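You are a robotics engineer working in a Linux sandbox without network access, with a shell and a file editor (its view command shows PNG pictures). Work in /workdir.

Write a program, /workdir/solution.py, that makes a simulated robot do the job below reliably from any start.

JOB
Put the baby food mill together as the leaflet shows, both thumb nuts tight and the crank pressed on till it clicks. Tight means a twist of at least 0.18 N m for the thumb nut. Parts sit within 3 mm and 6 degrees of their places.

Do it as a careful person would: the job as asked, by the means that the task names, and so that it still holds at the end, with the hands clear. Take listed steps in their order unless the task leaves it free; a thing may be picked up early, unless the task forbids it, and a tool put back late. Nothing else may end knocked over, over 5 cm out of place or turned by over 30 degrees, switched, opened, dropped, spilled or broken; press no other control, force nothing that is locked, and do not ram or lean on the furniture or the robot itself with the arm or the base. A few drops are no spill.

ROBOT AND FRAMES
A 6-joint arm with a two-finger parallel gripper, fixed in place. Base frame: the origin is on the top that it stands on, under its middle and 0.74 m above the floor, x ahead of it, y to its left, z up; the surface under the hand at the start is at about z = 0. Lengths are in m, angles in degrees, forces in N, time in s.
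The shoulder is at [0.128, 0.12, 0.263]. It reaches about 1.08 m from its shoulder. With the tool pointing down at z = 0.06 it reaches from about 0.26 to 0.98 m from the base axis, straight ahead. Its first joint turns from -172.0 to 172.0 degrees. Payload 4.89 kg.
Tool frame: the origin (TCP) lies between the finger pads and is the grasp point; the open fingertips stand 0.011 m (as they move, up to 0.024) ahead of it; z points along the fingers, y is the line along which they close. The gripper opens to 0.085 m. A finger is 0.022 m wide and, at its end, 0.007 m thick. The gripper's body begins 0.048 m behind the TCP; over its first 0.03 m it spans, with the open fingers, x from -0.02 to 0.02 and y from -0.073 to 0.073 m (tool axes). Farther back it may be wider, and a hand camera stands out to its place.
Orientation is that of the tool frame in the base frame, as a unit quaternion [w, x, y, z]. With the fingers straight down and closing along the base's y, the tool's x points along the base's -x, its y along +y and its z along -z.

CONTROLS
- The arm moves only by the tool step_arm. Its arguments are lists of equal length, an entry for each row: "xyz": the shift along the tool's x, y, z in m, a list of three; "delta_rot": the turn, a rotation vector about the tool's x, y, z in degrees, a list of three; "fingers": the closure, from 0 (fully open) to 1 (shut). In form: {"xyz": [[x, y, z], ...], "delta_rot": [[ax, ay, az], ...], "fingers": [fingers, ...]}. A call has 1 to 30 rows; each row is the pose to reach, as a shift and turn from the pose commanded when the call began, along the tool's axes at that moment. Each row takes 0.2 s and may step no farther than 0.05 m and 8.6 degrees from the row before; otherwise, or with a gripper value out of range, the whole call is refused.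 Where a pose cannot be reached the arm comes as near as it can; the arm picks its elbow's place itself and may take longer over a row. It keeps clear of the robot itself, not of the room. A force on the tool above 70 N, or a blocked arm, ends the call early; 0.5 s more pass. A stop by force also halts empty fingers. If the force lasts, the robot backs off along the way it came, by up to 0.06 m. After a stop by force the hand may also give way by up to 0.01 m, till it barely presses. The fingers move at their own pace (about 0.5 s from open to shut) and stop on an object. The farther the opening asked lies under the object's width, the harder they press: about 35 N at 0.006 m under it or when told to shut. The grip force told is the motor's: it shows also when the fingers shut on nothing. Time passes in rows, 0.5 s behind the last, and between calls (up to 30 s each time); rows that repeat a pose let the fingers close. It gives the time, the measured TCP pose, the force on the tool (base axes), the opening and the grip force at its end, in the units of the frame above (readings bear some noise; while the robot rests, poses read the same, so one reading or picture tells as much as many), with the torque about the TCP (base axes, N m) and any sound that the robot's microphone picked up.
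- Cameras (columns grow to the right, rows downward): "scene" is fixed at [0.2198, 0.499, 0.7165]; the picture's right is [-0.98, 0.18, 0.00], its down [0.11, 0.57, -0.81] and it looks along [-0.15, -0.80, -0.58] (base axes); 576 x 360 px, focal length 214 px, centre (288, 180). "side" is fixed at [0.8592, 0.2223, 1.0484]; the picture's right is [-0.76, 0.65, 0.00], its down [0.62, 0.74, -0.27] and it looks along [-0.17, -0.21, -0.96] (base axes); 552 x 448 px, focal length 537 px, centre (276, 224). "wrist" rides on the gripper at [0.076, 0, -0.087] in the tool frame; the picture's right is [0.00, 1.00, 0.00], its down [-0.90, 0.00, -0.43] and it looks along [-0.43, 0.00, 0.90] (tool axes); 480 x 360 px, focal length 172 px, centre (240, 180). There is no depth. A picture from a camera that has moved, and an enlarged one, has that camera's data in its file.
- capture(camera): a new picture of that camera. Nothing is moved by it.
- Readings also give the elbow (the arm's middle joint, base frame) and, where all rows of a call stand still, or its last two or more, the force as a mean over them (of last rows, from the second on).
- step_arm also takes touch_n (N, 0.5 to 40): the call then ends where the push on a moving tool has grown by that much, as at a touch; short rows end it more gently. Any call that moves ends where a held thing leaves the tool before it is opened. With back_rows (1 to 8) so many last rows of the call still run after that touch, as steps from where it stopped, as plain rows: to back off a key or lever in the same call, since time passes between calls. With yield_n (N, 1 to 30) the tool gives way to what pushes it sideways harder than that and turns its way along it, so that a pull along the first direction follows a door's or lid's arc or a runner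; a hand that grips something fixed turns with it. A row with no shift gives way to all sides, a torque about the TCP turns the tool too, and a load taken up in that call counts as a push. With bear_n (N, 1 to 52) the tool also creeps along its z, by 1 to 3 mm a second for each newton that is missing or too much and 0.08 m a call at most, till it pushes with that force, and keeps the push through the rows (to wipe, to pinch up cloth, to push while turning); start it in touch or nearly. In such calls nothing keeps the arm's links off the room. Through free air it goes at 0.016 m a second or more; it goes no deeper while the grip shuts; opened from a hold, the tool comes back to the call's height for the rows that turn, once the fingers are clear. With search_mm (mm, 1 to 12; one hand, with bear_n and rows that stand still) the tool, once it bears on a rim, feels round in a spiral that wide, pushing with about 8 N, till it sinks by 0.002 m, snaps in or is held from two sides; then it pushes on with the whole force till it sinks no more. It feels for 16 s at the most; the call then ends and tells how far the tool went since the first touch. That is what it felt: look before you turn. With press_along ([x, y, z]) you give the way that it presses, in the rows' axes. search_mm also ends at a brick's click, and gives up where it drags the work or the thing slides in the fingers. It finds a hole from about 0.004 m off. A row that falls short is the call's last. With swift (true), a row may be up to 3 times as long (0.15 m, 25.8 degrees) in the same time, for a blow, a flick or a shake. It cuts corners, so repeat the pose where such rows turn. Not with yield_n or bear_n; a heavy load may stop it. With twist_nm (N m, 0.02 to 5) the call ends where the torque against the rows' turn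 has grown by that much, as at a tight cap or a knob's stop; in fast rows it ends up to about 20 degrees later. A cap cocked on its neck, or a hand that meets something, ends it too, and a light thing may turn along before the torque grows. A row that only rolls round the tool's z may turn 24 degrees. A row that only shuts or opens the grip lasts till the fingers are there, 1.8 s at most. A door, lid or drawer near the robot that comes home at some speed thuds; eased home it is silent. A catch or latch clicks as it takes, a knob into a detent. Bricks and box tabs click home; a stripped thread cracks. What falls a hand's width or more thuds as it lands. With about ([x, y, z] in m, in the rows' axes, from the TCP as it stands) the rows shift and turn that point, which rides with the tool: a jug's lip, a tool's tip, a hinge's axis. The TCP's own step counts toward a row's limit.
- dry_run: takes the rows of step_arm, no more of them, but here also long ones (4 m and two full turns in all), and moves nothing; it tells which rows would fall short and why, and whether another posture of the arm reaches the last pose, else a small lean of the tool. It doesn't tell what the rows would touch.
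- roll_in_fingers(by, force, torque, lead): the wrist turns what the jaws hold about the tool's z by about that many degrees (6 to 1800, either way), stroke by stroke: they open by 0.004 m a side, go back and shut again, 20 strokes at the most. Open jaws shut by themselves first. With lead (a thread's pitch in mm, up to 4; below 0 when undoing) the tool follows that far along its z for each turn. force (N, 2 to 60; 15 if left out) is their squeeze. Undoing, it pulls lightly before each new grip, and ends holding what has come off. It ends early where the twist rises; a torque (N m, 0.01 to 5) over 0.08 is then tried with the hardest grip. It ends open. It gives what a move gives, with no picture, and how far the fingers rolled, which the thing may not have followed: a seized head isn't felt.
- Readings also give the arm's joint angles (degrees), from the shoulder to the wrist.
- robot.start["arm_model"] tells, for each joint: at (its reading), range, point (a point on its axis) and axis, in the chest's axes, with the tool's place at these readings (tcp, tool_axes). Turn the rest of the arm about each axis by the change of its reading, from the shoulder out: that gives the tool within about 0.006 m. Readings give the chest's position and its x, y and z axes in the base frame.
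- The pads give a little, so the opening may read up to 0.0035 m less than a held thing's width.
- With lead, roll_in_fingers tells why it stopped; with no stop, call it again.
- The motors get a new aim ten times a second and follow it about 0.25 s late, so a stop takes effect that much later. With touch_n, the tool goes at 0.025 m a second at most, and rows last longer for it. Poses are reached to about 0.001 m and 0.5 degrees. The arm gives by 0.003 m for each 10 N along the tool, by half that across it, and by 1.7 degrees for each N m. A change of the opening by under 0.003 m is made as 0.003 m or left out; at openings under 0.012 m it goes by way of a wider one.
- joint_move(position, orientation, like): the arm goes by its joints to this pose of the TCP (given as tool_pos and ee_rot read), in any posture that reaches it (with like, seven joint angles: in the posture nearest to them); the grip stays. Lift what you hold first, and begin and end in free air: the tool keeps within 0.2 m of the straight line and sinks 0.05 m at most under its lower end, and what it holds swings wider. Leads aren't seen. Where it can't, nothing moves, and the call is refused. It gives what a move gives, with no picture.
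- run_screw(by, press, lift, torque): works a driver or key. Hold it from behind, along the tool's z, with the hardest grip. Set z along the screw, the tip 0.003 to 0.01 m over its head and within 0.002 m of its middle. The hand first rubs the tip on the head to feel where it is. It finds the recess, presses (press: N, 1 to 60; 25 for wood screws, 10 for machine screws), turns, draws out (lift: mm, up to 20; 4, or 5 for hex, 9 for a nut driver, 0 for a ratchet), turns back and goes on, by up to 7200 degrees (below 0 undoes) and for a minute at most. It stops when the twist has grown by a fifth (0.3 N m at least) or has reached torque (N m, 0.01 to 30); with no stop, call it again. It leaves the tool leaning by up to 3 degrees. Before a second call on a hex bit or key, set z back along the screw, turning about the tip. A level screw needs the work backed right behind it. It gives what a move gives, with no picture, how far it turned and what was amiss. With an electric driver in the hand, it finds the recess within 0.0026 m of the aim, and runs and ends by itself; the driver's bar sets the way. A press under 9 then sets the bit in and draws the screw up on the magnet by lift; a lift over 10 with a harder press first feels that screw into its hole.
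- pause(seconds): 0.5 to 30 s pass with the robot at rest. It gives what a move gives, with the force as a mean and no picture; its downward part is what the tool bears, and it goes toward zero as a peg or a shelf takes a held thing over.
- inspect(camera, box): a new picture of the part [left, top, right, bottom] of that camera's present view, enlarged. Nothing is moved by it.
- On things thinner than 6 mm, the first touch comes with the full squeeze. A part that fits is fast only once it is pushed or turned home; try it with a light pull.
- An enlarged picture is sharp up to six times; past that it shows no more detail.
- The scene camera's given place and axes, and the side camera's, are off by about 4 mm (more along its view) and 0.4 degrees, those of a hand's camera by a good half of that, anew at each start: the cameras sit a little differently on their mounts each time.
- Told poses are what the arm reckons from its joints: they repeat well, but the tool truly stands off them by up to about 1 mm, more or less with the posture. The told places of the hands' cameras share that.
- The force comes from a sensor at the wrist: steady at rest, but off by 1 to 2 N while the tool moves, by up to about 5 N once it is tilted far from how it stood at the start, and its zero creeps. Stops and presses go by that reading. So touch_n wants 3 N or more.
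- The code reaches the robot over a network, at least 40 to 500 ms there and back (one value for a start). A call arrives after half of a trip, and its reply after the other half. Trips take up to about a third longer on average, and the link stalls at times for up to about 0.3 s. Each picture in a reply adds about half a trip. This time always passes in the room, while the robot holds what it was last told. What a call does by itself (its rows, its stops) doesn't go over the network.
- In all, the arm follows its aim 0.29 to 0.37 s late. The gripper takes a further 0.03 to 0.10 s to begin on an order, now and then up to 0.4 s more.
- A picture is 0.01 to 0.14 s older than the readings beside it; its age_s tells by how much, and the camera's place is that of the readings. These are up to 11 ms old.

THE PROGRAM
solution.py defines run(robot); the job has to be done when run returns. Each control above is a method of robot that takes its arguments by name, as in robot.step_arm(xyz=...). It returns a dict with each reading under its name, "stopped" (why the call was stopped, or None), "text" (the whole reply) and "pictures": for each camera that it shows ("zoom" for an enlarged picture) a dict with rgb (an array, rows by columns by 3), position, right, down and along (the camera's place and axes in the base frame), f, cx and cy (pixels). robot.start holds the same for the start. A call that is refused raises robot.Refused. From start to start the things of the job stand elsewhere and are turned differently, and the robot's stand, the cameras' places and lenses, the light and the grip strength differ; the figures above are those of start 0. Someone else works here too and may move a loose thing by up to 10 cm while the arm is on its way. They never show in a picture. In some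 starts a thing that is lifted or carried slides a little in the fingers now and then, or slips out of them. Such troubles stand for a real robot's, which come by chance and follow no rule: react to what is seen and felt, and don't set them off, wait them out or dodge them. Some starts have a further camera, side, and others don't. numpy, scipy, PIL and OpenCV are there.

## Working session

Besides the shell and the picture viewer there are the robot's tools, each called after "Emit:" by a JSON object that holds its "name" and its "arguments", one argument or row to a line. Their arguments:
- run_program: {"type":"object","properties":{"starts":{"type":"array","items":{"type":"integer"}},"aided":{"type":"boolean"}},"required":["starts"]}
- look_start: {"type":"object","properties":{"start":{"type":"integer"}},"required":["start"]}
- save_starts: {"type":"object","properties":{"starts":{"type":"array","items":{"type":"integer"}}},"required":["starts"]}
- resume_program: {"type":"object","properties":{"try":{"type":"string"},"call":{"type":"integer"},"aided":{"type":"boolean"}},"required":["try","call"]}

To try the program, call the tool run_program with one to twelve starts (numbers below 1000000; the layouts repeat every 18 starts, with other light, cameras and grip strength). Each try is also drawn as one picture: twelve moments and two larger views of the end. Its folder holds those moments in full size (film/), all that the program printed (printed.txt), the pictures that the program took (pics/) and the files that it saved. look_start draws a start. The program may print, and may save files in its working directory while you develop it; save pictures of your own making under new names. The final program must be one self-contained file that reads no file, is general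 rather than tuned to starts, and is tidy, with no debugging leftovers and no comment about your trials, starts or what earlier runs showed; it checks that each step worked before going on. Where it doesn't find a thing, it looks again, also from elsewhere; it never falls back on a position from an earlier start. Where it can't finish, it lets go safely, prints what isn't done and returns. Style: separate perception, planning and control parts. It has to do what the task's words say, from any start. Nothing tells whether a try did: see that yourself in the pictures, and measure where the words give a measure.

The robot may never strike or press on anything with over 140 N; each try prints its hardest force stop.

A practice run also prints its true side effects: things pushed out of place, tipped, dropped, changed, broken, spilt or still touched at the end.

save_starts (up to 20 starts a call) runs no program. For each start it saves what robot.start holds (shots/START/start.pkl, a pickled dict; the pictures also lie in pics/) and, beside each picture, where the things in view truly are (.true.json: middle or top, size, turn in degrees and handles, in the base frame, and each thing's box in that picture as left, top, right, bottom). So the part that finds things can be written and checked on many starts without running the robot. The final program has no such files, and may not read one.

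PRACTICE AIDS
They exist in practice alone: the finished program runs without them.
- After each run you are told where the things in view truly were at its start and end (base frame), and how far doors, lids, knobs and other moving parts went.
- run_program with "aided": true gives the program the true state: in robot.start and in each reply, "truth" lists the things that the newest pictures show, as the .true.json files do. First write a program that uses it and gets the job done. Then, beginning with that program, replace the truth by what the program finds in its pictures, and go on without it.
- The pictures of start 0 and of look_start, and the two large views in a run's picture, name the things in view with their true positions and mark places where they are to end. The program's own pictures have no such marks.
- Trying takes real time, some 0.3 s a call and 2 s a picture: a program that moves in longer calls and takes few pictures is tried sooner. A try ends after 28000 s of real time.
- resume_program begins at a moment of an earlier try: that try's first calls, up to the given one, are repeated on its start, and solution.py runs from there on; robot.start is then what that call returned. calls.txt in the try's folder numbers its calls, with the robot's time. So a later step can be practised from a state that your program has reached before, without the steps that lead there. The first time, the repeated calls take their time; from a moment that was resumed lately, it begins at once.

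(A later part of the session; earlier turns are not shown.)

Emit:
{"name": "run_program", "arguments": {
  "starts": [102,217,234,239,258,261,280,301,320,339,341,368]
}}

```text
start 102: the program ran to its end; ended at 792 s after 317 calls; force stops 0; side effects: none; picture: runs/031_start102/film.png
truly, at the start (base frame, m): food mill pot middle [0.585, -0.003, 0.071], turned 132.0 degrees; mill hopper middle [0.935, -0.156, 0.033], turned 135.0 degrees; sieve disc middle [0.826, -0.389, 0.009], turned -129.0 degrees; mill paddle middle [0.754, -0.316, 0.044], turned 52.0 degrees; pressure sleeve middle [0.724, -0.186, 0.015], turned -145.0 degrees; bridge bar middle [0.806, -0.212, 0.004], turned 135.0 degrees; thumb nut middle [0.644, -0.239, 0.008], turned 171.0 degrees; thumb nut middle [0.901, -0.32, 0.008], turned 116.0 degrees; mill crank middle [0.764, -0.072, 0.011], turned 120.0 degrees
truly, at the end (base frame, m): food mill pot middle [0.583, -0.003, 0.071], turned 132.0 degrees; mill hopper middle [0.583, -0.003, 0.091], turned 132.0 degrees; sieve disc middle [0.584, -0.004, 0.071], turned -129.0 degrees; mill paddle middle [0.584, -0.004, 0.108], turned 129.0 degrees; pressure sleeve middle [0.584, -0.004, 0.109], turned 141.0 degrees; bridge bar middle [0.584, -0.004, 0.128], turned 132.0 degrees; thumb nut middle [0.638, -0.064, 0.14], turned 141.0 degrees; thumb nut middle [0.528, 0.057, 0.14], turned 90.0 degrees; mill crank middle [0.6, -0.022, 0.158], turned -48.0 degrees
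the sieve disc caught on its way down
The mill is put together.

start 217: the program ran to its end; ended at 820 s after 309 calls; force stops 0; side effects: none; picture: runs/031_start217/film.png
truly, at the start (base frame, m): food mill pot middle [0.573, 0.067, 0.071], turned -31.0 degrees; mill hopper middle [0.937, -0.088, 0.033], turned -58.0 degrees; sieve disc middle [0.83, -0.304, 0.009], turned -59.0 degrees; mill paddle middle [0.711, -0.236, 0.044], turned 61.0 degrees; pressure sleeve middle [0.652, -0.177, 0.015], turned 124.0 degrees; bridge bar middle [0.761, -0.12, 0.004], turned 131.0 degrees; thumb nut middle [0.701, -0.149, 0.008], turned 83.0 degrees; thumb nut middle [0.892, -0.227, 0.008], turned -20.0 degrees; mill crank middle [0.791, -0.016, 0.02], turned -135.0 degrees; food mill leaflet middle [0.363, -0.162, 0.133], turned 142.0 degrees
truly, at the end (base frame, m): food mill pot middle [0.571, 0.067, 0.071], turned -30.0 degrees; mill hopper middle [0.571, 0.067, 0.091], turned -31.0 degrees; sieve disc middle [0.572, 0.067, 0.071], turned -10.0 degrees; mill paddle middle [0.572, 0.067, 0.108], turned 148.0 degrees; pressure sleeve middle [0.572, 0.067, 0.109], turned 154.0 degrees; bridge bar middle [0.571, 0.067, 0.128], turned 150.0 degrees; thumb nut middle [0.642, 0.025, 0.14], turned 74.0 degrees; thumb nut middle [0.501, 0.108, 0.14], turned -29.0 degrees; mill crank middle [0.551, 0.079, 0.158], turned 150.0 degrees
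The mill is put together.

start 234: the program ran to its end; ended at 945 s after 372 calls; force stops 0; side effects: none; picture: runs/031_start234/film.png
truly, at the start (base frame, m): food mill pot middle [0.627, 0.085, 0.071], turned 140.0 degrees; mill hopper middle [0.923, -0.068, 0.033], turned 134.0 degrees; sieve disc middle [0.847, -0.315, 0.009], turned -174.0 degrees; mill paddle middle [0.706, -0.223, 0.044], turned 37.0 degrees; pressure sleeve middle [0.81, -0.209, 0.015], turned 146.0 degrees; bridge bar middle [0.806, -0.142, 0.004], turned 135.0 degrees; thumb nut middle [0.664, -0.108, 0.008], turned 122.0 degrees; thumb nut middle [0.903, -0.233, 0.008], turned -45.0 degrees; mill crank middle [0.793, 0.005, 0.02], turned -137.0 degrees; food mill leaflet middle [0.383, -0.076, 0.133], turned 146.0 degrees
truly, at the end (base frame, m): food mill pot middle [0.626, 0.084, 0.071], turned 140.0 degrees; mill hopper middle [0.627, 0.084, 0.091], turned 140.0 degrees; sieve disc middle [0.627, 0.084, 0.071], turned -146.0 degrees; mill paddle middle [0.627, 0.084, 0.108], turned 140.0 degrees; pressure sleeve middle [0.627, 0.084, 0.109], turned -51.0 degrees; bridge bar middle [0.627, 0.084, 0.128], turned 140.0 degrees; thumb nut middle [0.689, 0.031, 0.14], turned 94.0 degrees; thumb nut middle [0.563, 0.137, 0.14], turned -83.0 degrees; mill crank middle [0.609, 0.099, 0.158], turned 140.0 degrees; food mill leaflet middle [0.383, -0.076, 0.133], turned 146.0 degrees
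the sieve disc caught on its way down
sleeve on the shaft: the part slipped out of the fingers
The mill is put together.

start 239: the program ran to its end; ended at 1644 s after 949 calls; force stops 0; side effects: none; picture: runs/031_start239/film.png
truly, at the start (base frame, m): food mill pot middle [0.641, 0.059, 0.071], turned 26.0 degrees; mill hopper middle [0.967, -0.129, 0.033], turned 136.0 degrees; sieve disc middle [0.855, -0.348, 0.009], turned -152.0 degrees; mill paddle middle [0.761, -0.262, 0.044], turned 54.0 degrees; pressure sleeve middle [0.748, -0.183, 0.015], turned -165.0 degrees; bridge bar middle [0.836, -0.18, 0.004], turned 133.0 degrees; thumb nut middle [0.667, -0.185, 0.008], turned -175.0 degrees; thumb nut middle [0.947, -0.272, 0.008], turned -54.0 degrees; mill crank middle [0.825, -0.043, 0.02], turned -121.0 degrees; food mill leaflet middle [0.5, -0.241, 0.133], turned 134.0 degrees
truly, at the end (base frame, m): food mill pot middle [0.641, 0.059, 0.071], turned 26.0 degrees; mill hopper middle [0.895, -0.139, 0.055], turned 121.0 degrees; sieve disc middle [0.855, -0.348, 0.009], turned -152.0 degrees; mill paddle middle [0.761, -0.262, 0.044], turned 54.0 degrees; pressure sleeve middle [0.748, -0.183, 0.015], turned -165.0 degrees; bridge bar middle [0.732, -0.087, 0.004], turned -150.0 degrees; thumb nut middle [0.667, -0.185, 0.008], turned -175.0 degrees; thumb nut middle [0.947, -0.272, 0.008], turned -54.0 degrees; mill crank middle [0.714, -0.224, 0.02], turned -120.0 degrees; food mill leaflet middle [0.5, -0.241, 0.133], turned 134.0 degrees
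hopper on the studs: the part slipped out of the fingers
hopper on the studs: the part slipped out of the fingers
hopper on the studs: the part slipped out of the fingers
hopper on the studs: the hopper would not be turned
hopper on the studs: the hopper would not be turned
hopper on the studs: the hopper would not be turned
hopper on the studs: the part slipped out of the fingers
hopper on the studs: the part slipped out of the fingers
hopper on the studs: the hopper would not be turned
hopper on the studs: the hopper would not be turned
hopper on the studs: the hopper would not be turned
hopper on the studs: the hopper would not be turned
Not done: hopper on the studs, sieve disc in the hopper, paddle on the disc's peg, sleeve on the shaft, bridge bar on the studs, first thumb nut tight, second thumb nut tight, crank pressed on

start 258: the program ran to its end; ended at 791 s after 323 calls; force stops 0; side effects: none; picture: runs/031_start258/film.png
truly, at the start (base frame, m): food mill pot middle [0.631, -0.041, 0.071], turned -14.0 degrees; mill hopper middle [0.945, -0.197, 0.033], turned 141.0 degrees; sieve disc middle [0.85, -0.425, 0.009], turned -166.0 degrees; mill paddle middle [0.79, -0.299, 0.044], turned 49.0 degrees; pressure sleeve middle [0.737, -0.209, 0.015], turned -167.0 degrees; bridge bar middle [0.841, -0.248, 0.004], turned 135.0 degrees; thumb nut middle [0.719, -0.261, 0.008], turned -48.0 degrees; thumb nut middle [0.944, -0.36, 0.008], turned -32.0 degrees; mill crank middle [0.826, -0.102, 0.02], turned -121.0 degrees; food mill leaflet middle [0.398, -0.159, 0.133], turned 130.0 degrees
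truly, at the end (base frame, m): food mill pot middle [0.63, -0.041, 0.071], turned -14.0 degrees; mill hopper middle [0.629, -0.042, 0.091], turned 166.0 degrees; sieve disc middle [0.63, -0.041, 0.071], turned -178.0 degrees; mill paddle middle [0.63, -0.041, 0.108], turned -15.0 degrees; pressure sleeve middle [0.63, -0.041, 0.109], turned 165.0 degrees; bridge bar middle [0.629, -0.041, 0.128], turned 166.0 degrees; thumb nut middle [0.709, -0.061, 0.14], turned -39.0 degrees; thumb nut middle [0.55, -0.022, 0.14], turned -16.0 degrees; mill crank middle [0.606, -0.036, 0.158], turned 166.0 degrees; food mill leaflet middle [0.398, -0.159, 0.133], turned 130.0 degrees
first thumb nut tight: the thumb nut is not where it was
The mill is put together.

start 261: the program ran to its end; ended at 850 s after 335 calls; force stops 0; side effects: none; picture: runs/031_start261/film.png
truly, at the start (base frame, m): food mill pot middle [0.597, 0.052, 0.071], turned 24.0 degrees; mill hopper middle [0.949, -0.12, 0.033], turned 130.0 degrees; sieve disc middle [0.863, -0.345, 0.009], turned -32.0 degrees; mill paddle middle [0.803, -0.26, 0.044], turned 57.0 degrees; pressure sleeve middle [0.746, -0.09, 0.015], turned -177.0 degrees; bridge bar middle [0.841, -0.177, 0.004], turned 135.0 degrees; thumb nut middle [0.709, -0.243, 0.008], turned -109.0 degrees; thumb nut middle [0.946, -0.281, 0.008], turned -30.0 degrees; mill crank middle [0.819, -0.045, 0.02], turned -115.0 degrees; food mill leaflet middle [0.395, -0.123, 0.133], turned 136.0 degrees
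truly, at the end (base frame, m): food mill pot middle [0.595, 0.053, 0.071], turned 24.0 degrees; mill hopper middle [0.596, 0.054, 0.091], turned -156.0 degrees; sieve disc middle [0.596, 0.053, 0.071], turned -14.0 degrees; mill paddle middle [0.596, 0.053, 0.108], turned 23.0 degrees; pressure sleeve middle [0.596, 0.053, 0.109], turned -155.0 degrees; bridge bar middle [0.596, 0.053, 0.128], turned -156.0 degrees; thumb nut middle [0.67, 0.086, 0.14], turned -66.0 degrees; thumb nut middle [0.52, 0.02, 0.14], turned 2.0 degrees; mill crank middle [0.574, 0.043, 0.158], turned -156.0 degrees; food mill leaflet middle [0.395, -0.123, 0.133], turned 136.0 degrees
the sieve disc caught on its way down
bridge bar on the studs: the part slipped out of the fingers
The mill is put together.

start 280: the program ran to its end; ended at 953 s after 467 calls; force stops 0; side effects: none; picture: runs/031_start280/film.png
truly, at the start (base frame, m): food mill pot middle [0.691, 0.021, 0.071], turned -53.0 degrees; mill hopper middle [0.985, -0.18, 0.033], turned 137.0 degrees; sieve disc middle [0.865, -0.378, 0.009], turned 128.0 degrees; mill paddle middle [0.832, -0.29, 0.044], turned 43.0 degrees; pressure sleeve middle [0.757, -0.266, 0.015], turned -92.0 degrees; bridge bar middle [0.867, -0.214, 0.004], turned 135.0 degrees; thumb nut middle [0.73, -0.213, 0.008], turned -38.0 degrees; thumb nut middle [0.94, -0.335, 0.008], turned -36.0 degrees; mill crank middle [0.851, -0.079, 0.02], turned -131.0 degrees; food mill leaflet middle [0.535, -0.261, 0.133], turned 131.0 degrees
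truly, at the end (base frame, m): food mill pot middle [0.689, 0.02, 0.071], turned -53.0 degrees; mill hopper middle [0.69, 0.02, 0.091], turned 127.0 degrees; sieve disc middle [0.69, 0.02, 0.071], turned 28.0 degrees; mill paddle middle [0.69, 0.02, 0.108], turned 126.0 degrees; pressure sleeve middle [0.69, 0.019, 0.109], turned -77.0 degrees; bridge bar middle [0.69, 0.02, 0.128], turned 127.0 degrees; thumb nut middle [0.738, -0.046, 0.14], turned -69.0 degrees; thumb nut middle [0.64, 0.086, 0.14], turned -21.0 degrees; mill crank middle [0.676, 0.039, 0.158], turned 127.0 degrees
the hopper caught on its way down
the hopper caught on its way down
the hopper caught on its way down
the hopper caught on its way down
the hopper caught on its way down
the hopper caught on its way down
the hopper caught on its way down
the hopper caught on its way down
the hopper caught on its way down
hopper on the studs: the hopper won't go down
bridge bar on the studs: the part slipped out of the fingers
The mill is put together.

start 301: the program ran to its end; ended at 867 s after 369 calls; force stops 0; side effects: none; picture: runs/031_start301/film.png
truly, at the start (base frame, m): food mill pot middle [0.635, -0.027, 0.071], turned 122.0 degrees; mill hopper middle [0.955, -0.183, 0.033], turned 140.0 degrees; sieve disc middle [0.858, -0.405, 0.009], turned -38.0 degrees; mill paddle middle [0.747, -0.347, 0.044], turned 46.0 degrees; pressure sleeve middle [0.727, -0.222, 0.015], turned 131.0 degrees; bridge bar middle [0.807, -0.219, 0.004], turned 125.0 degrees; thumb nut middle [0.672, -0.233, 0.008], turned -36.0 degrees; thumb nut middle [0.94, -0.354, 0.008], turned -47.0 degrees; mill crank middle [0.825, -0.111, 0.02], turned -146.0 degrees; food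 mill leaflet middle [0.424, -0.291, 0.133], turned 135.0 degrees
truly, at the end (base frame, m): food mill pot middle [0.633, -0.028, 0.071], turned 122.0 degrees; mill hopper middle [0.633, -0.028, 0.091], turned 122.0 degrees; sieve disc middle [0.633, -0.028, 0.071], turned -11.0 degrees; mill paddle middle [0.633, -0.028, 0.108], turned 121.0 degrees; pressure sleeve middle [0.633, -0.028, 0.109], turned 138.0 degrees; bridge bar middle [0.633, -0.028, 0.128], turned 122.0 degrees; thumb nut middle [0.677, -0.097, 0.14], turned -66.0 degrees; thumb nut middle [0.589, 0.042, 0.14], turned -27.0 degrees; mill crank middle [0.62, -0.008, 0.158], turned 122.0 degrees
the hopper caught on its way down
the sieve disc caught on its way down
sieve disc in the hopper: the sieve disc can't be made out in the fingers
sieve disc in the hopper: the sieve disc is not where it was
The mill is put together.

start 320: the program ran to its end; ended at 785 s after 324 calls; force stops 0; side effects: none; picture: runs/031_start320/film.png
truly, at the start (base frame, m): food mill pot middle [0.64, 0.098, 0.071], turned -28.0 degrees; mill hopper middle [0.959, -0.12, 0.033], turned 137.0 degrees; sieve disc middle [0.829, -0.353, 0.009], turned 180.0 degrees; mill paddle middle [0.783, -0.229, 0.044], turned 49.0 degrees; pressure sleeve middle [0.753, -0.177, 0.015], turned 83.0 degrees; bridge bar middle [0.841, -0.177, 0.004], turned 135.0 degrees; thumb nut middle [0.711, -0.106, 0.008], turned -146.0 degrees; thumb nut middle [0.942, -0.282, 0.008], turned -54.0 degrees; mill crank middle [0.805, -0.051, 0.02], turned -128.0 degrees; food mill leaflet middle [0.426, -0.163, 0.133], turned 150.0 degrees
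truly, at the end (base frame, m): food mill pot middle [0.639, 0.099, 0.071], turned -28.0 degrees; mill hopper middle [0.639, 0.098, 0.091], turned 152.0 degrees; sieve disc middle [0.639, 0.099, 0.071], turned -132.0 degrees; mill paddle middle [0.639, 0.099, 0.108], turned 151.0 degrees; pressure sleeve middle [0.639, 0.098, 0.109], turned 104.0 degrees; bridge bar middle [0.639, 0.098, 0.128], turned 152.0 degrees; thumb nut middle [0.711, 0.06, 0.14], turned -164.0 degrees; thumb nut middle [0.567, 0.138, 0.14], turned -72.0 degrees; mill crank middle [0.618, 0.111, 0.158], turned 151.0 degrees
The mill is put together.

start 339: the program ran to its end; ended at 838 s after 322 calls; force stops 0; side effects: none; picture: runs/031_start339/film.png
truly, at the start (base frame, m): food mill pot middle [0.491, -0.411, 0.071], turned 112.0 degrees; mill hopper middle [0.585, -0.765, 0.033], turned 86.0 degrees; sieve disc middle [0.366, -0.83, 0.009], turned -80.0 degrees; mill paddle middle [0.391, -0.737, 0.044], turned 10.0 degrees; pressure sleeve middle [0.425, -0.625, 0.015], turned -93.0 degrees; bridge bar middle [0.47, -0.72, 0.004], turned 90.0 degrees; thumb nut middle [0.418, -0.671, 0.008], turned -48.0 degrees; thumb nut middle [0.456, -0.872, 0.008], turned 153.0 degrees; mill crank middle [0.542, -0.618, 0.02], turned 162.0 degrees; food mill leaflet middle [0.154, -0.381, 0.133], turned 97.0 degrees
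truly, at the end (base frame, m): food mill pot middle [0.491, -0.409, 0.071], turned 112.0 degrees; mill hopper middle [0.491, -0.409, 0.091], turned 112.0 degrees; sieve disc middle [0.491, -0.409, 0.071], turned -64.0 degrees; mill paddle middle [0.491, -0.409, 0.108], turned 110.0 degrees; pressure sleeve middle [0.491, -0.409, 0.109], turned -72.0 degrees; bridge bar middle [0.491, -0.408, 0.128], turned 112.0 degrees; thumb nut middle [0.522, -0.485, 0.14], turned -66.0 degrees; thumb nut middle [0.461, -0.333, 0.14], turned 132.0 degrees; mill crank middle [0.482, -0.386, 0.158], turned 112.0 degrees
the thumb nut caught on its way down
The mill is put together.

start 341: the program ran to its end; ended at 829 s after 310 calls; force stops 0; side effects: none; picture: runs/031_start341/film.png
truly, at the start (base frame, m): food mill pot middle [0.577, -0.045, 0.071], turned -127.0 degrees; mill hopper middle [0.918, -0.245, 0.033], turned 136.0 degrees; sieve disc middle [0.819, -0.447, 0.009], turned -78.0 degrees; mill paddle middle [0.707, -0.379, 0.044], turned 22.0 degrees; pressure sleeve middle [0.723, -0.296, 0.015], turned -96.0 degrees; bridge bar middle [0.806, -0.283, 0.004], turned 135.0 degrees; thumb nut middle [0.682, -0.244, 0.008], turned -67.0 degrees; thumb nut middle [0.904, -0.378, 0.008], turned -43.0 degrees; mill crank middle [0.786, -0.142, 0.02], turned -117.0 degrees; food mill leaflet middle [0.352, -0.205, 0.133], turned 121.0 degrees
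truly, at the end (base frame, m): food mill pot middle [0.575, -0.044, 0.071], turned -127.0 degrees; mill hopper middle [0.575, -0.045, 0.091], turned -127.0 degrees; sieve disc middle [0.576, -0.045, 0.071], turned -43.0 degrees; mill paddle middle [0.576, -0.045, 0.108], turned 52.0 degrees; pressure sleeve middle [0.576, -0.045, 0.109], turned -78.0 degrees; bridge bar middle [0.576, -0.044, 0.128], turned -127.0 degrees; thumb nut middle [0.624, 0.022, 0.14], turned -61.0 degrees; thumb nut middle [0.526, -0.11, 0.14], turned -40.0 degrees; mill crank middle [0.561, -0.064, 0.158], turned -127.0 degrees; food mill leaflet middle [0.352, -0.205, 0.133], turned 121.0 degrees
The mill is put together.

start 368: the program ran to its end; ended at 1360 s after 667 calls; force stops 0; side effects: none; picture: runs/031_start368/film.png
truly, at the start (base frame, m): food mill pot middle [0.628, -0.02, 0.071], turned 24.0 degrees; mill hopper middle [0.958, -0.203, 0.033], turned 134.0 degrees; sieve disc middle [0.853, -0.425, 0.009], turned -69.0 degrees; mill paddle middle [0.763, -0.351, 0.044], turned 39.0 degrees; pressure sleeve middle [0.74, -0.25, 0.015], turned -107.0 degrees; bridge bar middle [0.825, -0.244, 0.004], turned 133.0 degrees; thumb nut middle [0.726, -0.156, 0.008], turned 47.0 degrees; thumb nut middle [0.944, -0.34, 0.008], turned 81.0 degrees; mill crank middle [0.811, -0.1, 0.011], turned 43.0 degrees; food mill leaflet middle [0.41, -0.246, 0.133], turned 129.0 degrees
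truly, at the end (base frame, m): food mill pot middle [0.627, -0.019, 0.071], turned 23.0 degrees; mill hopper middle [0.627, -0.02, 0.091], turned -157.0 degrees; sieve disc middle [0.627, -0.02, 0.071], turned -67.0 degrees; mill paddle middle [0.627, -0.02, 0.108], turned 24.0 degrees; pressure sleeve middle [0.627, -0.02, 0.109], turned -84.0 degrees; bridge bar middle [0.627, -0.02, 0.128], turned -157.0 degrees; thumb nut middle [0.702, 0.012, 0.14], turned 34.0 degrees; thumb nut middle [0.551, -0.051, 0.14], turned 64.0 degrees; mill crank middle [0.649, -0.011, 0.158], turned 22.0 degrees
the bridge bar caught on its way down
the bridge bar caught on its way down
the bridge bar caught on its way down
the bridge bar caught on its way down
the bridge bar caught on its way down
the bridge bar caught on its way down
the bridge bar caught on its way down
the bridge bar caught on its way down
the bridge bar caught on its way down
bridge bar on the studs: the bridge bar won't go down
bridge bar on the studs: the fingers missed the bridge bar
bridge bar on the studs: the fingers missed the bridge bar
bridge bar on the studs: the fingers missed the bridge bar
bridge bar on the studs: the fingers missed the bridge bar
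bridge bar on the studs: the fingers missed the bridge bar
bridge bar on the studs: the fingers missed the bridge bar
bridge bar on the studs: the fingers missed the bridge bar
bridge bar on the studs: the fingers missed the bridge bar
bridge bar on the studs: the fingers missed the bridge bar
the thumb nut caught on its way down
the thumb nut caught on its way down
The mill is put together.
```

```bash
cd /workdir/dev; grep "PRINT\|\] trace\|\] transfer\|\] grip\|>> " ../runs/031_start239/log.txt | sed 's/(.*\..s cpu)$//; s/array(//g; s/  */ /g; s/ M \[[^]]*\]//; s/TRUE.*//' | cut -c1-175 | head -30
```

```text
[31 44s] transfer hopper t0>t0 pick 
[37 55s] grip 2.7 -> 4.0 F [ 0. -0.6 0.9] 
[39 60s] >> step_arm {} [0.8379, -0.1089, 0.2532] gap 0.0 F [-0.5, -0.4, 0.0] heard: thud / stopped in row 9: the held thing left the tool; the commanded pose is now the measu
[39 60s] PRINT hopper on the studs: the part slipped out of the fingers
[57 105s] trace hopper FOUND mid [ 897. -147. 55.] 
[76 139s] trace bridge bar FOUND mid [ 836. -179. 4.] 
[76 139s] transfer hopper NO WAY 
[76 139s] transfer crank t0>t0 pick 
[83 167s] grip 22.0 -> 22.0 F [ 0.2 -0.2 -0.1] 
[84 169s] >> step_arm {} [0.8392, -0.0184, 0.0636] gap 0.0 F [0.3, -0.5, -0.1] stopped in row 6: the held thing left the tool; the commanded pose is now the measured one
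[84 169s] PRINT hopper on the studs: the part slipped out of the fingers
[96 189s] trace crank FOUND mid [825. -43. 20.] 
[96 189s] transfer hopper NO WAY 
[96 189s] transfer crank t0>t0 pick 
[102 215s] grip 22.0 -> 22.0 F [0.3 0.3 0.1] 
[104 219s] >> step_arm {} [0.8324, -0.0217, 0.0947] gap 0.0 F [0.9, 0.0, 0.0] stopped in row 5: the held thing left the tool; the commanded pose is now the measured one
[104 219s] PRINT hopper on the studs: the part slipped out of the fingers
[118 240s] trace crank FOUND mid [848. -20. 20.] 
[118 240s] transfer hopper NO WAY 
[118 240s] transfer bridge bar t0>t0 pick 
[124 263s] grip 24.0 -> 23.9 F [-0.2 0. 0.2] 
[132 281s] transfer hopper NO WAY 
[132 281s] transfer crank t0>t0 pick 
[138 295s] grip 22.0 -> 22.0 F [-0.6 -0.1 0.3] 
[146 310s] transfer hopper NO WAY 
[146 310s] transfer bridge bar t0>t0 pick 
[152 324s] grip 24.0 -> 23.9 F [-0.2 0.1 0.2] 
[160 339s] transfer hopper NO WAY 
[160 339s] transfer bridge bar t0>t0 pick 
[166 347s] grip 24.0 -> 23.9 F [-0.2 0.3 0.8] 
```

```bash
cd /workdir && ls && ls dev dev/src && wc -l dev/src/*.py
```

```text
dev
pics
runs
shots
solution.py
start0
dev:
a.png
b.png
brief.py
build.sh
calls.py
cals.pkl
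cals2.pkl
col.py
dims.py
e.py
e1.py
e2.py
e3.py
footer.py
g.py
l.sh
leaf.py
lib.py
list.py
m.py
m_scene0.png
m_scene1.png
m_side0.png
m_side1.png
m_wrist0.png
m_wrist1.png
mont.py
nutfit.py
o
old_fit.py
pads.py
pads2.py
pads3.py
rum.py
s.sh
seaterr.py
src
sub.py
t1.py
t10.py
t11.py
t12.py
t13.py
t14.py
t15.py
t16.py
t17.py
t18.py
t19.py
t2.py
t20.py
t21.py
t22.py
t23.py
t24.py
t25.py
t26.py
t27.py
t28.py
t29.py
t3.py
t30.py
t31.py
t4.py
t5.py
t6.py
t7.py
t8.py
t9.py
t_find.py
truth.py
world.py
x1.py
x2.py
x3.py
xd.py
xlib.py

dev/src:
10_geometry.py
20_parts.py
30_fit.py
35_find.py
37_rummage.py
40_eyes.py
50_plan.py
60_arm.py
70_job.py
  204 dev/src/10_geometry.py
  291 dev/src/20_parts.py
  200 dev/src/30_fit.py
  158 dev/src/35_find.py
  169 dev/src/37_rummage.py
  192 dev/src/40_eyes.py
  257 dev/src/50_plan.py
  113 dev/src/60_arm.py
  379 dev/src/70_job.py
 1963 total
```

```bash
cd /workdir && cat dev/src/20_parts.py
```

```text
# =====================================================================================
# Models: the hand, the parts of the mill, and the leaflet's steps
# =====================================================================================

PALE, GREEN, ORANGE, DARK = range(4)
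DOWN = turn(Y, 180)
FULL_GAP = 0.085
SPARE_GAP = 0.014
STUD_X = 82
ANY_YAW = tuple(range(0, 360, 15))
HALF_YAWS = ANY_YAW[:12]


def camera_mount():
    """The wrist camera's design pose in the tool frame."""
    cos, sin = np.cos(np.radians(25.5)), np.sin(np.radians(25.5))
    return np.array([[0, -cos, -sin, 0.0757], [1, 0, 0, 0], [0, -sin, cos, -0.0864], [0, 0, 0, 1]])


MOUNT = camera_mount()
OPEN_PADS = Mesh((DARK, *[block((-10.92, 10.92), (side * near, side * far), (-25.93, 7.92))
                          for side in (-1, 1) for near, far in ((42.62, 44.14), (44.14, 49.23))]))


def fingertip(gap):
    """How far the fingertips stand ahead of the TCP at this opening."""
    return np.sqrt(0.0575 ** 2 - (gap / 2 - 0.0057) ** 2) - 0.033


def finger_spans(gap):
    """The x, y and z spans in mm, in the tool frame, of boxes round the pads and the links that carry them."""
    inner, tip = gap / 2 / MM, fingertip(gap) / MM
    one = [((-11, 11), (inner, inner + 7.5), (tip - 38, tip)),
           ((-14, 14), (inner + 2, inner + 15), (tip - 45, tip - 28)),
           ((-20, 20), (inner, inner + 32), (tip - 70, tip - 42))]
    return one + [(xs, (-ys[1], -ys[0]), zs) for xs, ys, zs in one]


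BODY_SPANS = [((-20, 20), (-73, 73), (-78, -48)), ((-42, 42), (-73, 73), (-160, -70)),
              ((40, 105), (-32, 32), (-130, -68))]


def hand_mesh(gap):
    """What the wrist camera sees of the hand."""
    palm = [((-36, 36), (-40, 40), (-100, -66)), ((-20, 20), (-80, 80), (-100, -55))]
    return Mesh((DARK, *[block(*spans) for spans in finger_spans(gap) + palm]))


@dataclass(eq=False)
class Grasp:
    """The tool's pose in a part's frame, the width between the pads, and how much it is to be avoided.

    Only a true grasp holds the part well enough to put it on its pins.
    """

    tool: np.ndarray
    width: float
    cost: float
    true: bool = False


def grasps_from_above(tip, width, yaws, pitches=(0, 10, -10, 20, -20), lean=0):
    """Grasps across y with the fingertips down at a point (mm), turned by each yaw about the part's axis."""
    width *= MM
    return [Grasp(turn(Z, yaw) @ shift(*np.array(tip) * MM) @ turn(X, lean) @ DOWN @ turn(Z, flip)
                  @ shift(z=-0.011 * abs(np.sin(np.radians(pitch)))) @ turn(Y, pitch) @ shift(z=-fingertip(width)),
                  width, abs(pitch) / 10, True)
            for yaw in yaws for flip in (0, 180) for pitch in pitches]


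def grasps_aslant(middle, width, reach, yaws, slants=(30, 45, 60, 75, 90)):
    """Grasps across y, slanted from an upright line through a point (mm); they serve to stand a lying part up.

    The corners of the pads pass that line by the reach (mm).
    """
    width *= MM
    result = []
    for yaw, slant, flip in itertools.product(yaws, slants, (0, 180)):
        corner = 0.011 * np.cos(np.radians(slant))
        tip = shift(*np.array(middle) * MM) @ turn(Z, yaw) @ shift(abs(corner) - reach * MM, 0, -corner)
        result.append(Grasp(tip @ turn(Y, slant) @ DOWN @ turn(Z, flip) @ shift(z=-fingertip(width)),
                            width, 3 + abs(slant - 45) / 15))
    return result


def grasps_endways(height, reach, yaws=ANY_YAW):
    """Grasps by the two ends of a round part of this height (mm); the fingertips pass its axis by the reach (mm)."""
    width = height * MM
    return [Grasp(shift(z=width / 2) @ turn(Z, yaw) @ turn(X, 90) @ turn(Z, flip)
                  @ shift(z=reach * MM - fingertip(width)), width, 6) for yaw in yaws for flip in (0, 180)]


def makeshift(grasps, pose):
    """The same grasps moved by a pose; they only serve to take a part from an awkward place."""
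    return [Grasp(pose @ grasp.tool, grasp.width, grasp.cost + 3) for grasp in grasps]


def overturned(height):
    """The pose that stands a part of this height (mm) on its head."""
    return shift(z=height * MM) @ turn(X, 180)


@dataclass(eq=False)
class Kind:
    """A kind of thing: its shape, the turn after which it looks the same (0 if round), and how to take it.

    Tumbles are the turns that lay it down in other ways; marks are points at which it is printed in green.
    A reversible thing is the same either way up; a finned one is round but for two lugs or blades.
    """

    name: str
    mesh: Mesh
    period: float
    grasps: tuple = ()
    tumbles: tuple = ()
    marks: tuple = ()
    reversible: bool = False
    finned: bool = False

    @cached_property
    def size(self):
        return float(np.ptp(self.mesh.vertices, axis=0).max())

    @cached_property
    def middle(self):
        return (self.mesh.vertices.min(0) + self.mesh.vertices.max(0)) / 2

    @cached_property
    def cloud(self):
        """Points that stand for its surface when clearances are reckoned."""
        spacing = float(np.clip(self.size / 30, 0.004, 0.012))
        corners = np.unique(np.round(self.mesh.vertices / spacing * 2), axis=0, return_index=True)[1]
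        return np.concatenate([self.mesh.scatter(spacing)[0], self.mesh.vertices[corners]])

    @cached_property
    def skin(self):
        """Points that cover its surface closely, with their colours."""
        points, triangles = self.mesh.scatter(0.002)
        return points, self.mesh.colours[triangles]

    def alike(self, a, b):
        """Whether two poses are much the same for a thing of this shape."""
        off = inverse(a) @ b
        tilt = min(tilt_of(off), 180 - tilt_of(off)) if self.reversible else tilt_of(off)
        yaw = wrap(heading(off[:3, 0]), self.period) if self.period else 0
        return norm(apply(off, self.middle) - self.middle) < 0.004 + self.size / 25 and max(tilt, abs(yaw)) < 15

    def on_its_head(self, pose):
        return pose @ overturned(2 * self.middle[2] / MM)

    def guises(self, pose):
        """The ways up in which a pose may be taken; a round thing is turned about its axis to have x level."""
        poses = [pose, self.on_its_head(pose)] if self.reversible else [pose]
        return [pose @ turn(Z, 0 if self.period else heading(pose[2, :3]) - 90) for pose in poses]

    def plainest(self, pose):
        """The plainest pose that looks the same: right way up, not in the table, and at rest if it nearly is."""
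        pose = min(self.guises(pose), key=tilt_of)
        for rest in self.rests:
            level = shift(*apply(pose, self.middle)[:2]) @ turn(Z, heading((pose @ inverse(rest))[:3, 0])) @ rest
            if norm(apply(level, self.cloud) - apply(pose, self.cloud)).max() < 0.0045:
                return level
        return shift(z=max(0.0, -apply(pose, self.mesh.vertices)[:, 2].min())) @ pose

    def grounded(self, pose):
        """The pose with the same turn in which it touches the table with its middle over the origin."""
        return shift(*-apply(pose, self.middle)[:2], -apply(pose, self.mesh.vertices)[:, 2].min()) @ pose

    @cached_property
    def rests(self):
        """The poses in which it can stand or lie on the table, upright first."""
        return [self.grounded(pose) for pose in (np.eye(4), *self.tumbles)]


@dataclass(eq=False)
class Thing:
    kind: Kind
    pose: np.ndarray

    @property
    def middle(self):
        return apply(self.pose, self.kind.middle)

    @property
    def cloud(self):
        return apply(self.pose, self.kind.cloud)


def largest_first(things):
    return sorted(things, key=lambda thing: -thing.kind.size)


PAGE = shift(0, -0.0965, 0.004) @ turn(X, 59.7)
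LEAFLET = Kind("leaflet", Mesh((PALE, block((-210.5, 210.5), (-2.8, 300), (-3, 0), PAGE))), 360,
               marks=tuple(apply(PAGE, [x * MM, y * MM, 0]) for x, y in ((-54, 232), (-134, 123), (-176, 128))))

POT = Kind("pot", Mesh((
    PALE, prism(rounded(100, 75, 38.5), 0, 11.2),
    lathe([(58.8, 11.2), (58.8, 65.5), (55, 65.5), (55, 11.2)], sides=48, closed=True),
    *[lathe([(9.3, 11.2), (9.3, 112)], x, 24) for x in (-STUD_X, STUD_X)],
    *[lathe([(3, 112), (3, 140.5), (2, 142)], x, 16) for x in (-STUD_X, STUD_X)])), 180)

HOPPER = Kind("hopper", Mesh(
    (GREEN, lathe([(38, 0), (48, 0), (48, 14), (66.4, 65), (63.6, 65), (45, 14), (45, 3), (38, 3)], 0, 48, True),
     *[block((side * 65, side * 102), (-13, 13), (53, 65)) for side in (-1, 1)],
     *[mouth(3.5, x, 65) for x in (-STUD_X, STUD_X)])), 180,
    grasps_from_above((0, 58, 46), 2.7, [base + yaw for base in (0, 180) for yaw in range(-45, 46, 15)],
                      (0, 10, -10), lean=-20), finned=True)

DISC = Kind("sieve disc", Mesh((
    PALE, lathe([(44, 0), (44, 2)], sides=48), lathe([(6, 2), (6, 16.4), (4.5, 18)], sides=24))), 0,
    grasps_from_above((0, 0, 4), 12, HALF_YAWS))

BLADE = [(12, 0), (17, 0), (-8.5, 23.8), (-12.3, 21)]
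PADDLE = Kind("paddle", Mesh((
    PALE, lathe([(11.1, 0), (11.1, 30.2)], sides=24), lathe([(4, 30.2), (4, 84.5), (2.2, 88)], sides=16),
    mouth(6.5, 0, 0), *[prism(BLADE, 8.7, 37, turn(Z, yaw) @ turn(X, 90)) for yaw in (90, 270)])), 180,
    grasps_from_above((0, 0, 56), 8, HALF_YAWS)
    + grasps_aslant((0, 0, 47), 8, 7, ANY_YAW) + grasps_aslant((0, 0, 76), 8, 6, ANY_YAW[::2])
    + grasps_aslant((0, 0, 52), 8, 6, ANY_YAW, (105, 120)), finned=True)

SLEEVE_GRASPS = grasps_from_above((0, 0, 12), 19, HALF_YAWS)
SLEEVE = Kind("sleeve", Mesh((
    ORANGE, lathe([(9.5, 0), (9.5, 29)]), mouth(4.3, 0, 0), mouth(4.3, 0, 29))), 0,
    SLEEVE_GRASPS + makeshift(SLEEVE_GRASPS, shift(z=0.01)) + grasps_aslant((0, 0, 20), 19, 6.5, ANY_YAW)
    + grasps_endways(29, 1), (turn(X, 90),), reversible=True)

BAR_GRASPS = grasps_from_above((0, 0, 1.8), 24, [0], (0, 8, -8, 16, -16))
BAR = Kind("bridge bar", Mesh((
    PALE, block((-100, 100), (-12, 12), (0, 8)),
    *[mouth(radius, x, z) for radius, x in ((3.5, -STUD_X), (4.5, 0), (3.5, STUD_X)) for z in (0, 8)])), 180,
    BAR_GRASPS + [grasp for x in (-0.06, -0.03, 0.03, 0.06) for grasp in makeshift(BAR_GRASPS, shift(x))],
    reversible=True)

NUT_GRASPS = grasps_from_above((0, 0, 3.5), 28, HALF_YAWS) + grasps_aslant((0, 0, 18), 28, 11.8, ANY_YAW)
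NUT = Kind("thumb nut", Mesh((
    GREEN, lathe([(8, 0), (8, 5)], sides=24), lathe([(14.3, 5), (14.2, 14.2), (13.87, 15.2), (13.12, 16)]),
    mouth(3.25, 0, 0), mouth(3.25, 0, 16))), 0,
    NUT_GRASPS + makeshift(NUT_GRASPS, overturned(16)) + grasps_endways(16, 5), (turn(X, 90), turn(X, 180)))

CRANK = Kind("crank", Mesh(
    (ORANGE, lathe([(11, 0), (11, 18), (9, 20)]), block((8, 49), (-8, 8), (1, 7.5)), lathe([(8, 1), (8, 7.5)], 49, 24)),
    (PALE, lathe([(5.8, 7.5), (10.5, 16), (10.5, 37.5), (8.5, 40)], 49))), 360,
    grasps_from_above((0, 0, 4), 22, [0]) + grasps_aslant((49, 0, 27), 21, 8, (90, -90))
    + makeshift(grasps_aslant((0, 0, 27), 21, 8, ANY_YAW[::2], (0, 30, 60, 90)), shift(0.049))
    + grasps_endways(20, 5, range(-30, 211, 15)),
    (turn(X, 90), turn(X, -90)))


@dataclass(eq=False)
class Step:
    """Where a part comes to rest in the pot's frame (mm), and how it gets there.

    It is centred on its guide. Rises count from the seat: at the edges its holes meet their pins, and at the clear
    rise it is above the whole mill. Fastening it takes it down by the travel. Its play is the share of an offset,
    as seen, that it may truly have.
    """

    name: str
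    kind: Kind
    seat: tuple
    edges: tuple
    clear: float
    guide: Kind = POT
    holes: tuple = ((0, 0, 0),)
    travel: float = 0.0
    play: float = 0.25

    @property
    def yaws(self):
        return (0, 180) if self.kind.period else ANY_YAW

    def misfit(self, seat, pose, lag=0.0):
        """How far a pose is from a seat, or from the way on that fastening takes it; 1 is as much as may pass."""
        off = inverse(seat) @ pose
        rise = max(off[2, 3] - lag, -self.travel - off[2, 3])
        yaw = wrap(heading(off[:3, 0])) if self.kind.period else 0
        return max(norm(off[:2, 3]) / 0.0022, rise / 0.0022, tilt_of(off) / 3.5, abs(yaw) / 4.5)


STEPS = (
    Step("hopper on the studs", HOPPER, (0, 0, 59), (0.030,), 0.097, holes=((STUD_X, 0, 53), (-STUD_X, 0, 53))),
    Step("sieve disc in the hopper", DISC, (0, 0, 62), (0.011,), 0.094, HOPPER, play=0.5),
    Step("paddle on the disc's peg", PADDLE, (0, 0, 64), (0.016,), 0.092, DISC),
    Step("sleeve on the shaft", SLEEVE, (0, 0, 94.5), (0.0575,), 0.080, PADDLE),
    Step("bridge bar on the studs", BAR, (0, 0, 124), (0.028, 0.018), 0.050, holes=((STUD_X, 0, 0), (-STUD_X, 0, 0))),
    Step("first thumb nut tight", NUT, (STUD_X, 0, 137.5), (0.0045,), 0.032, travel=0.0055),
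    Step("second thumb nut tight", NUT, (-STUD_X, 0, 137.5), (0.0045,), 0.032, travel=0.0055),
    Step("crank pressed on", CRANK, (0, 0, 139.5), (0.0125,), 0.038, BAR, travel=0.0015),
)
```

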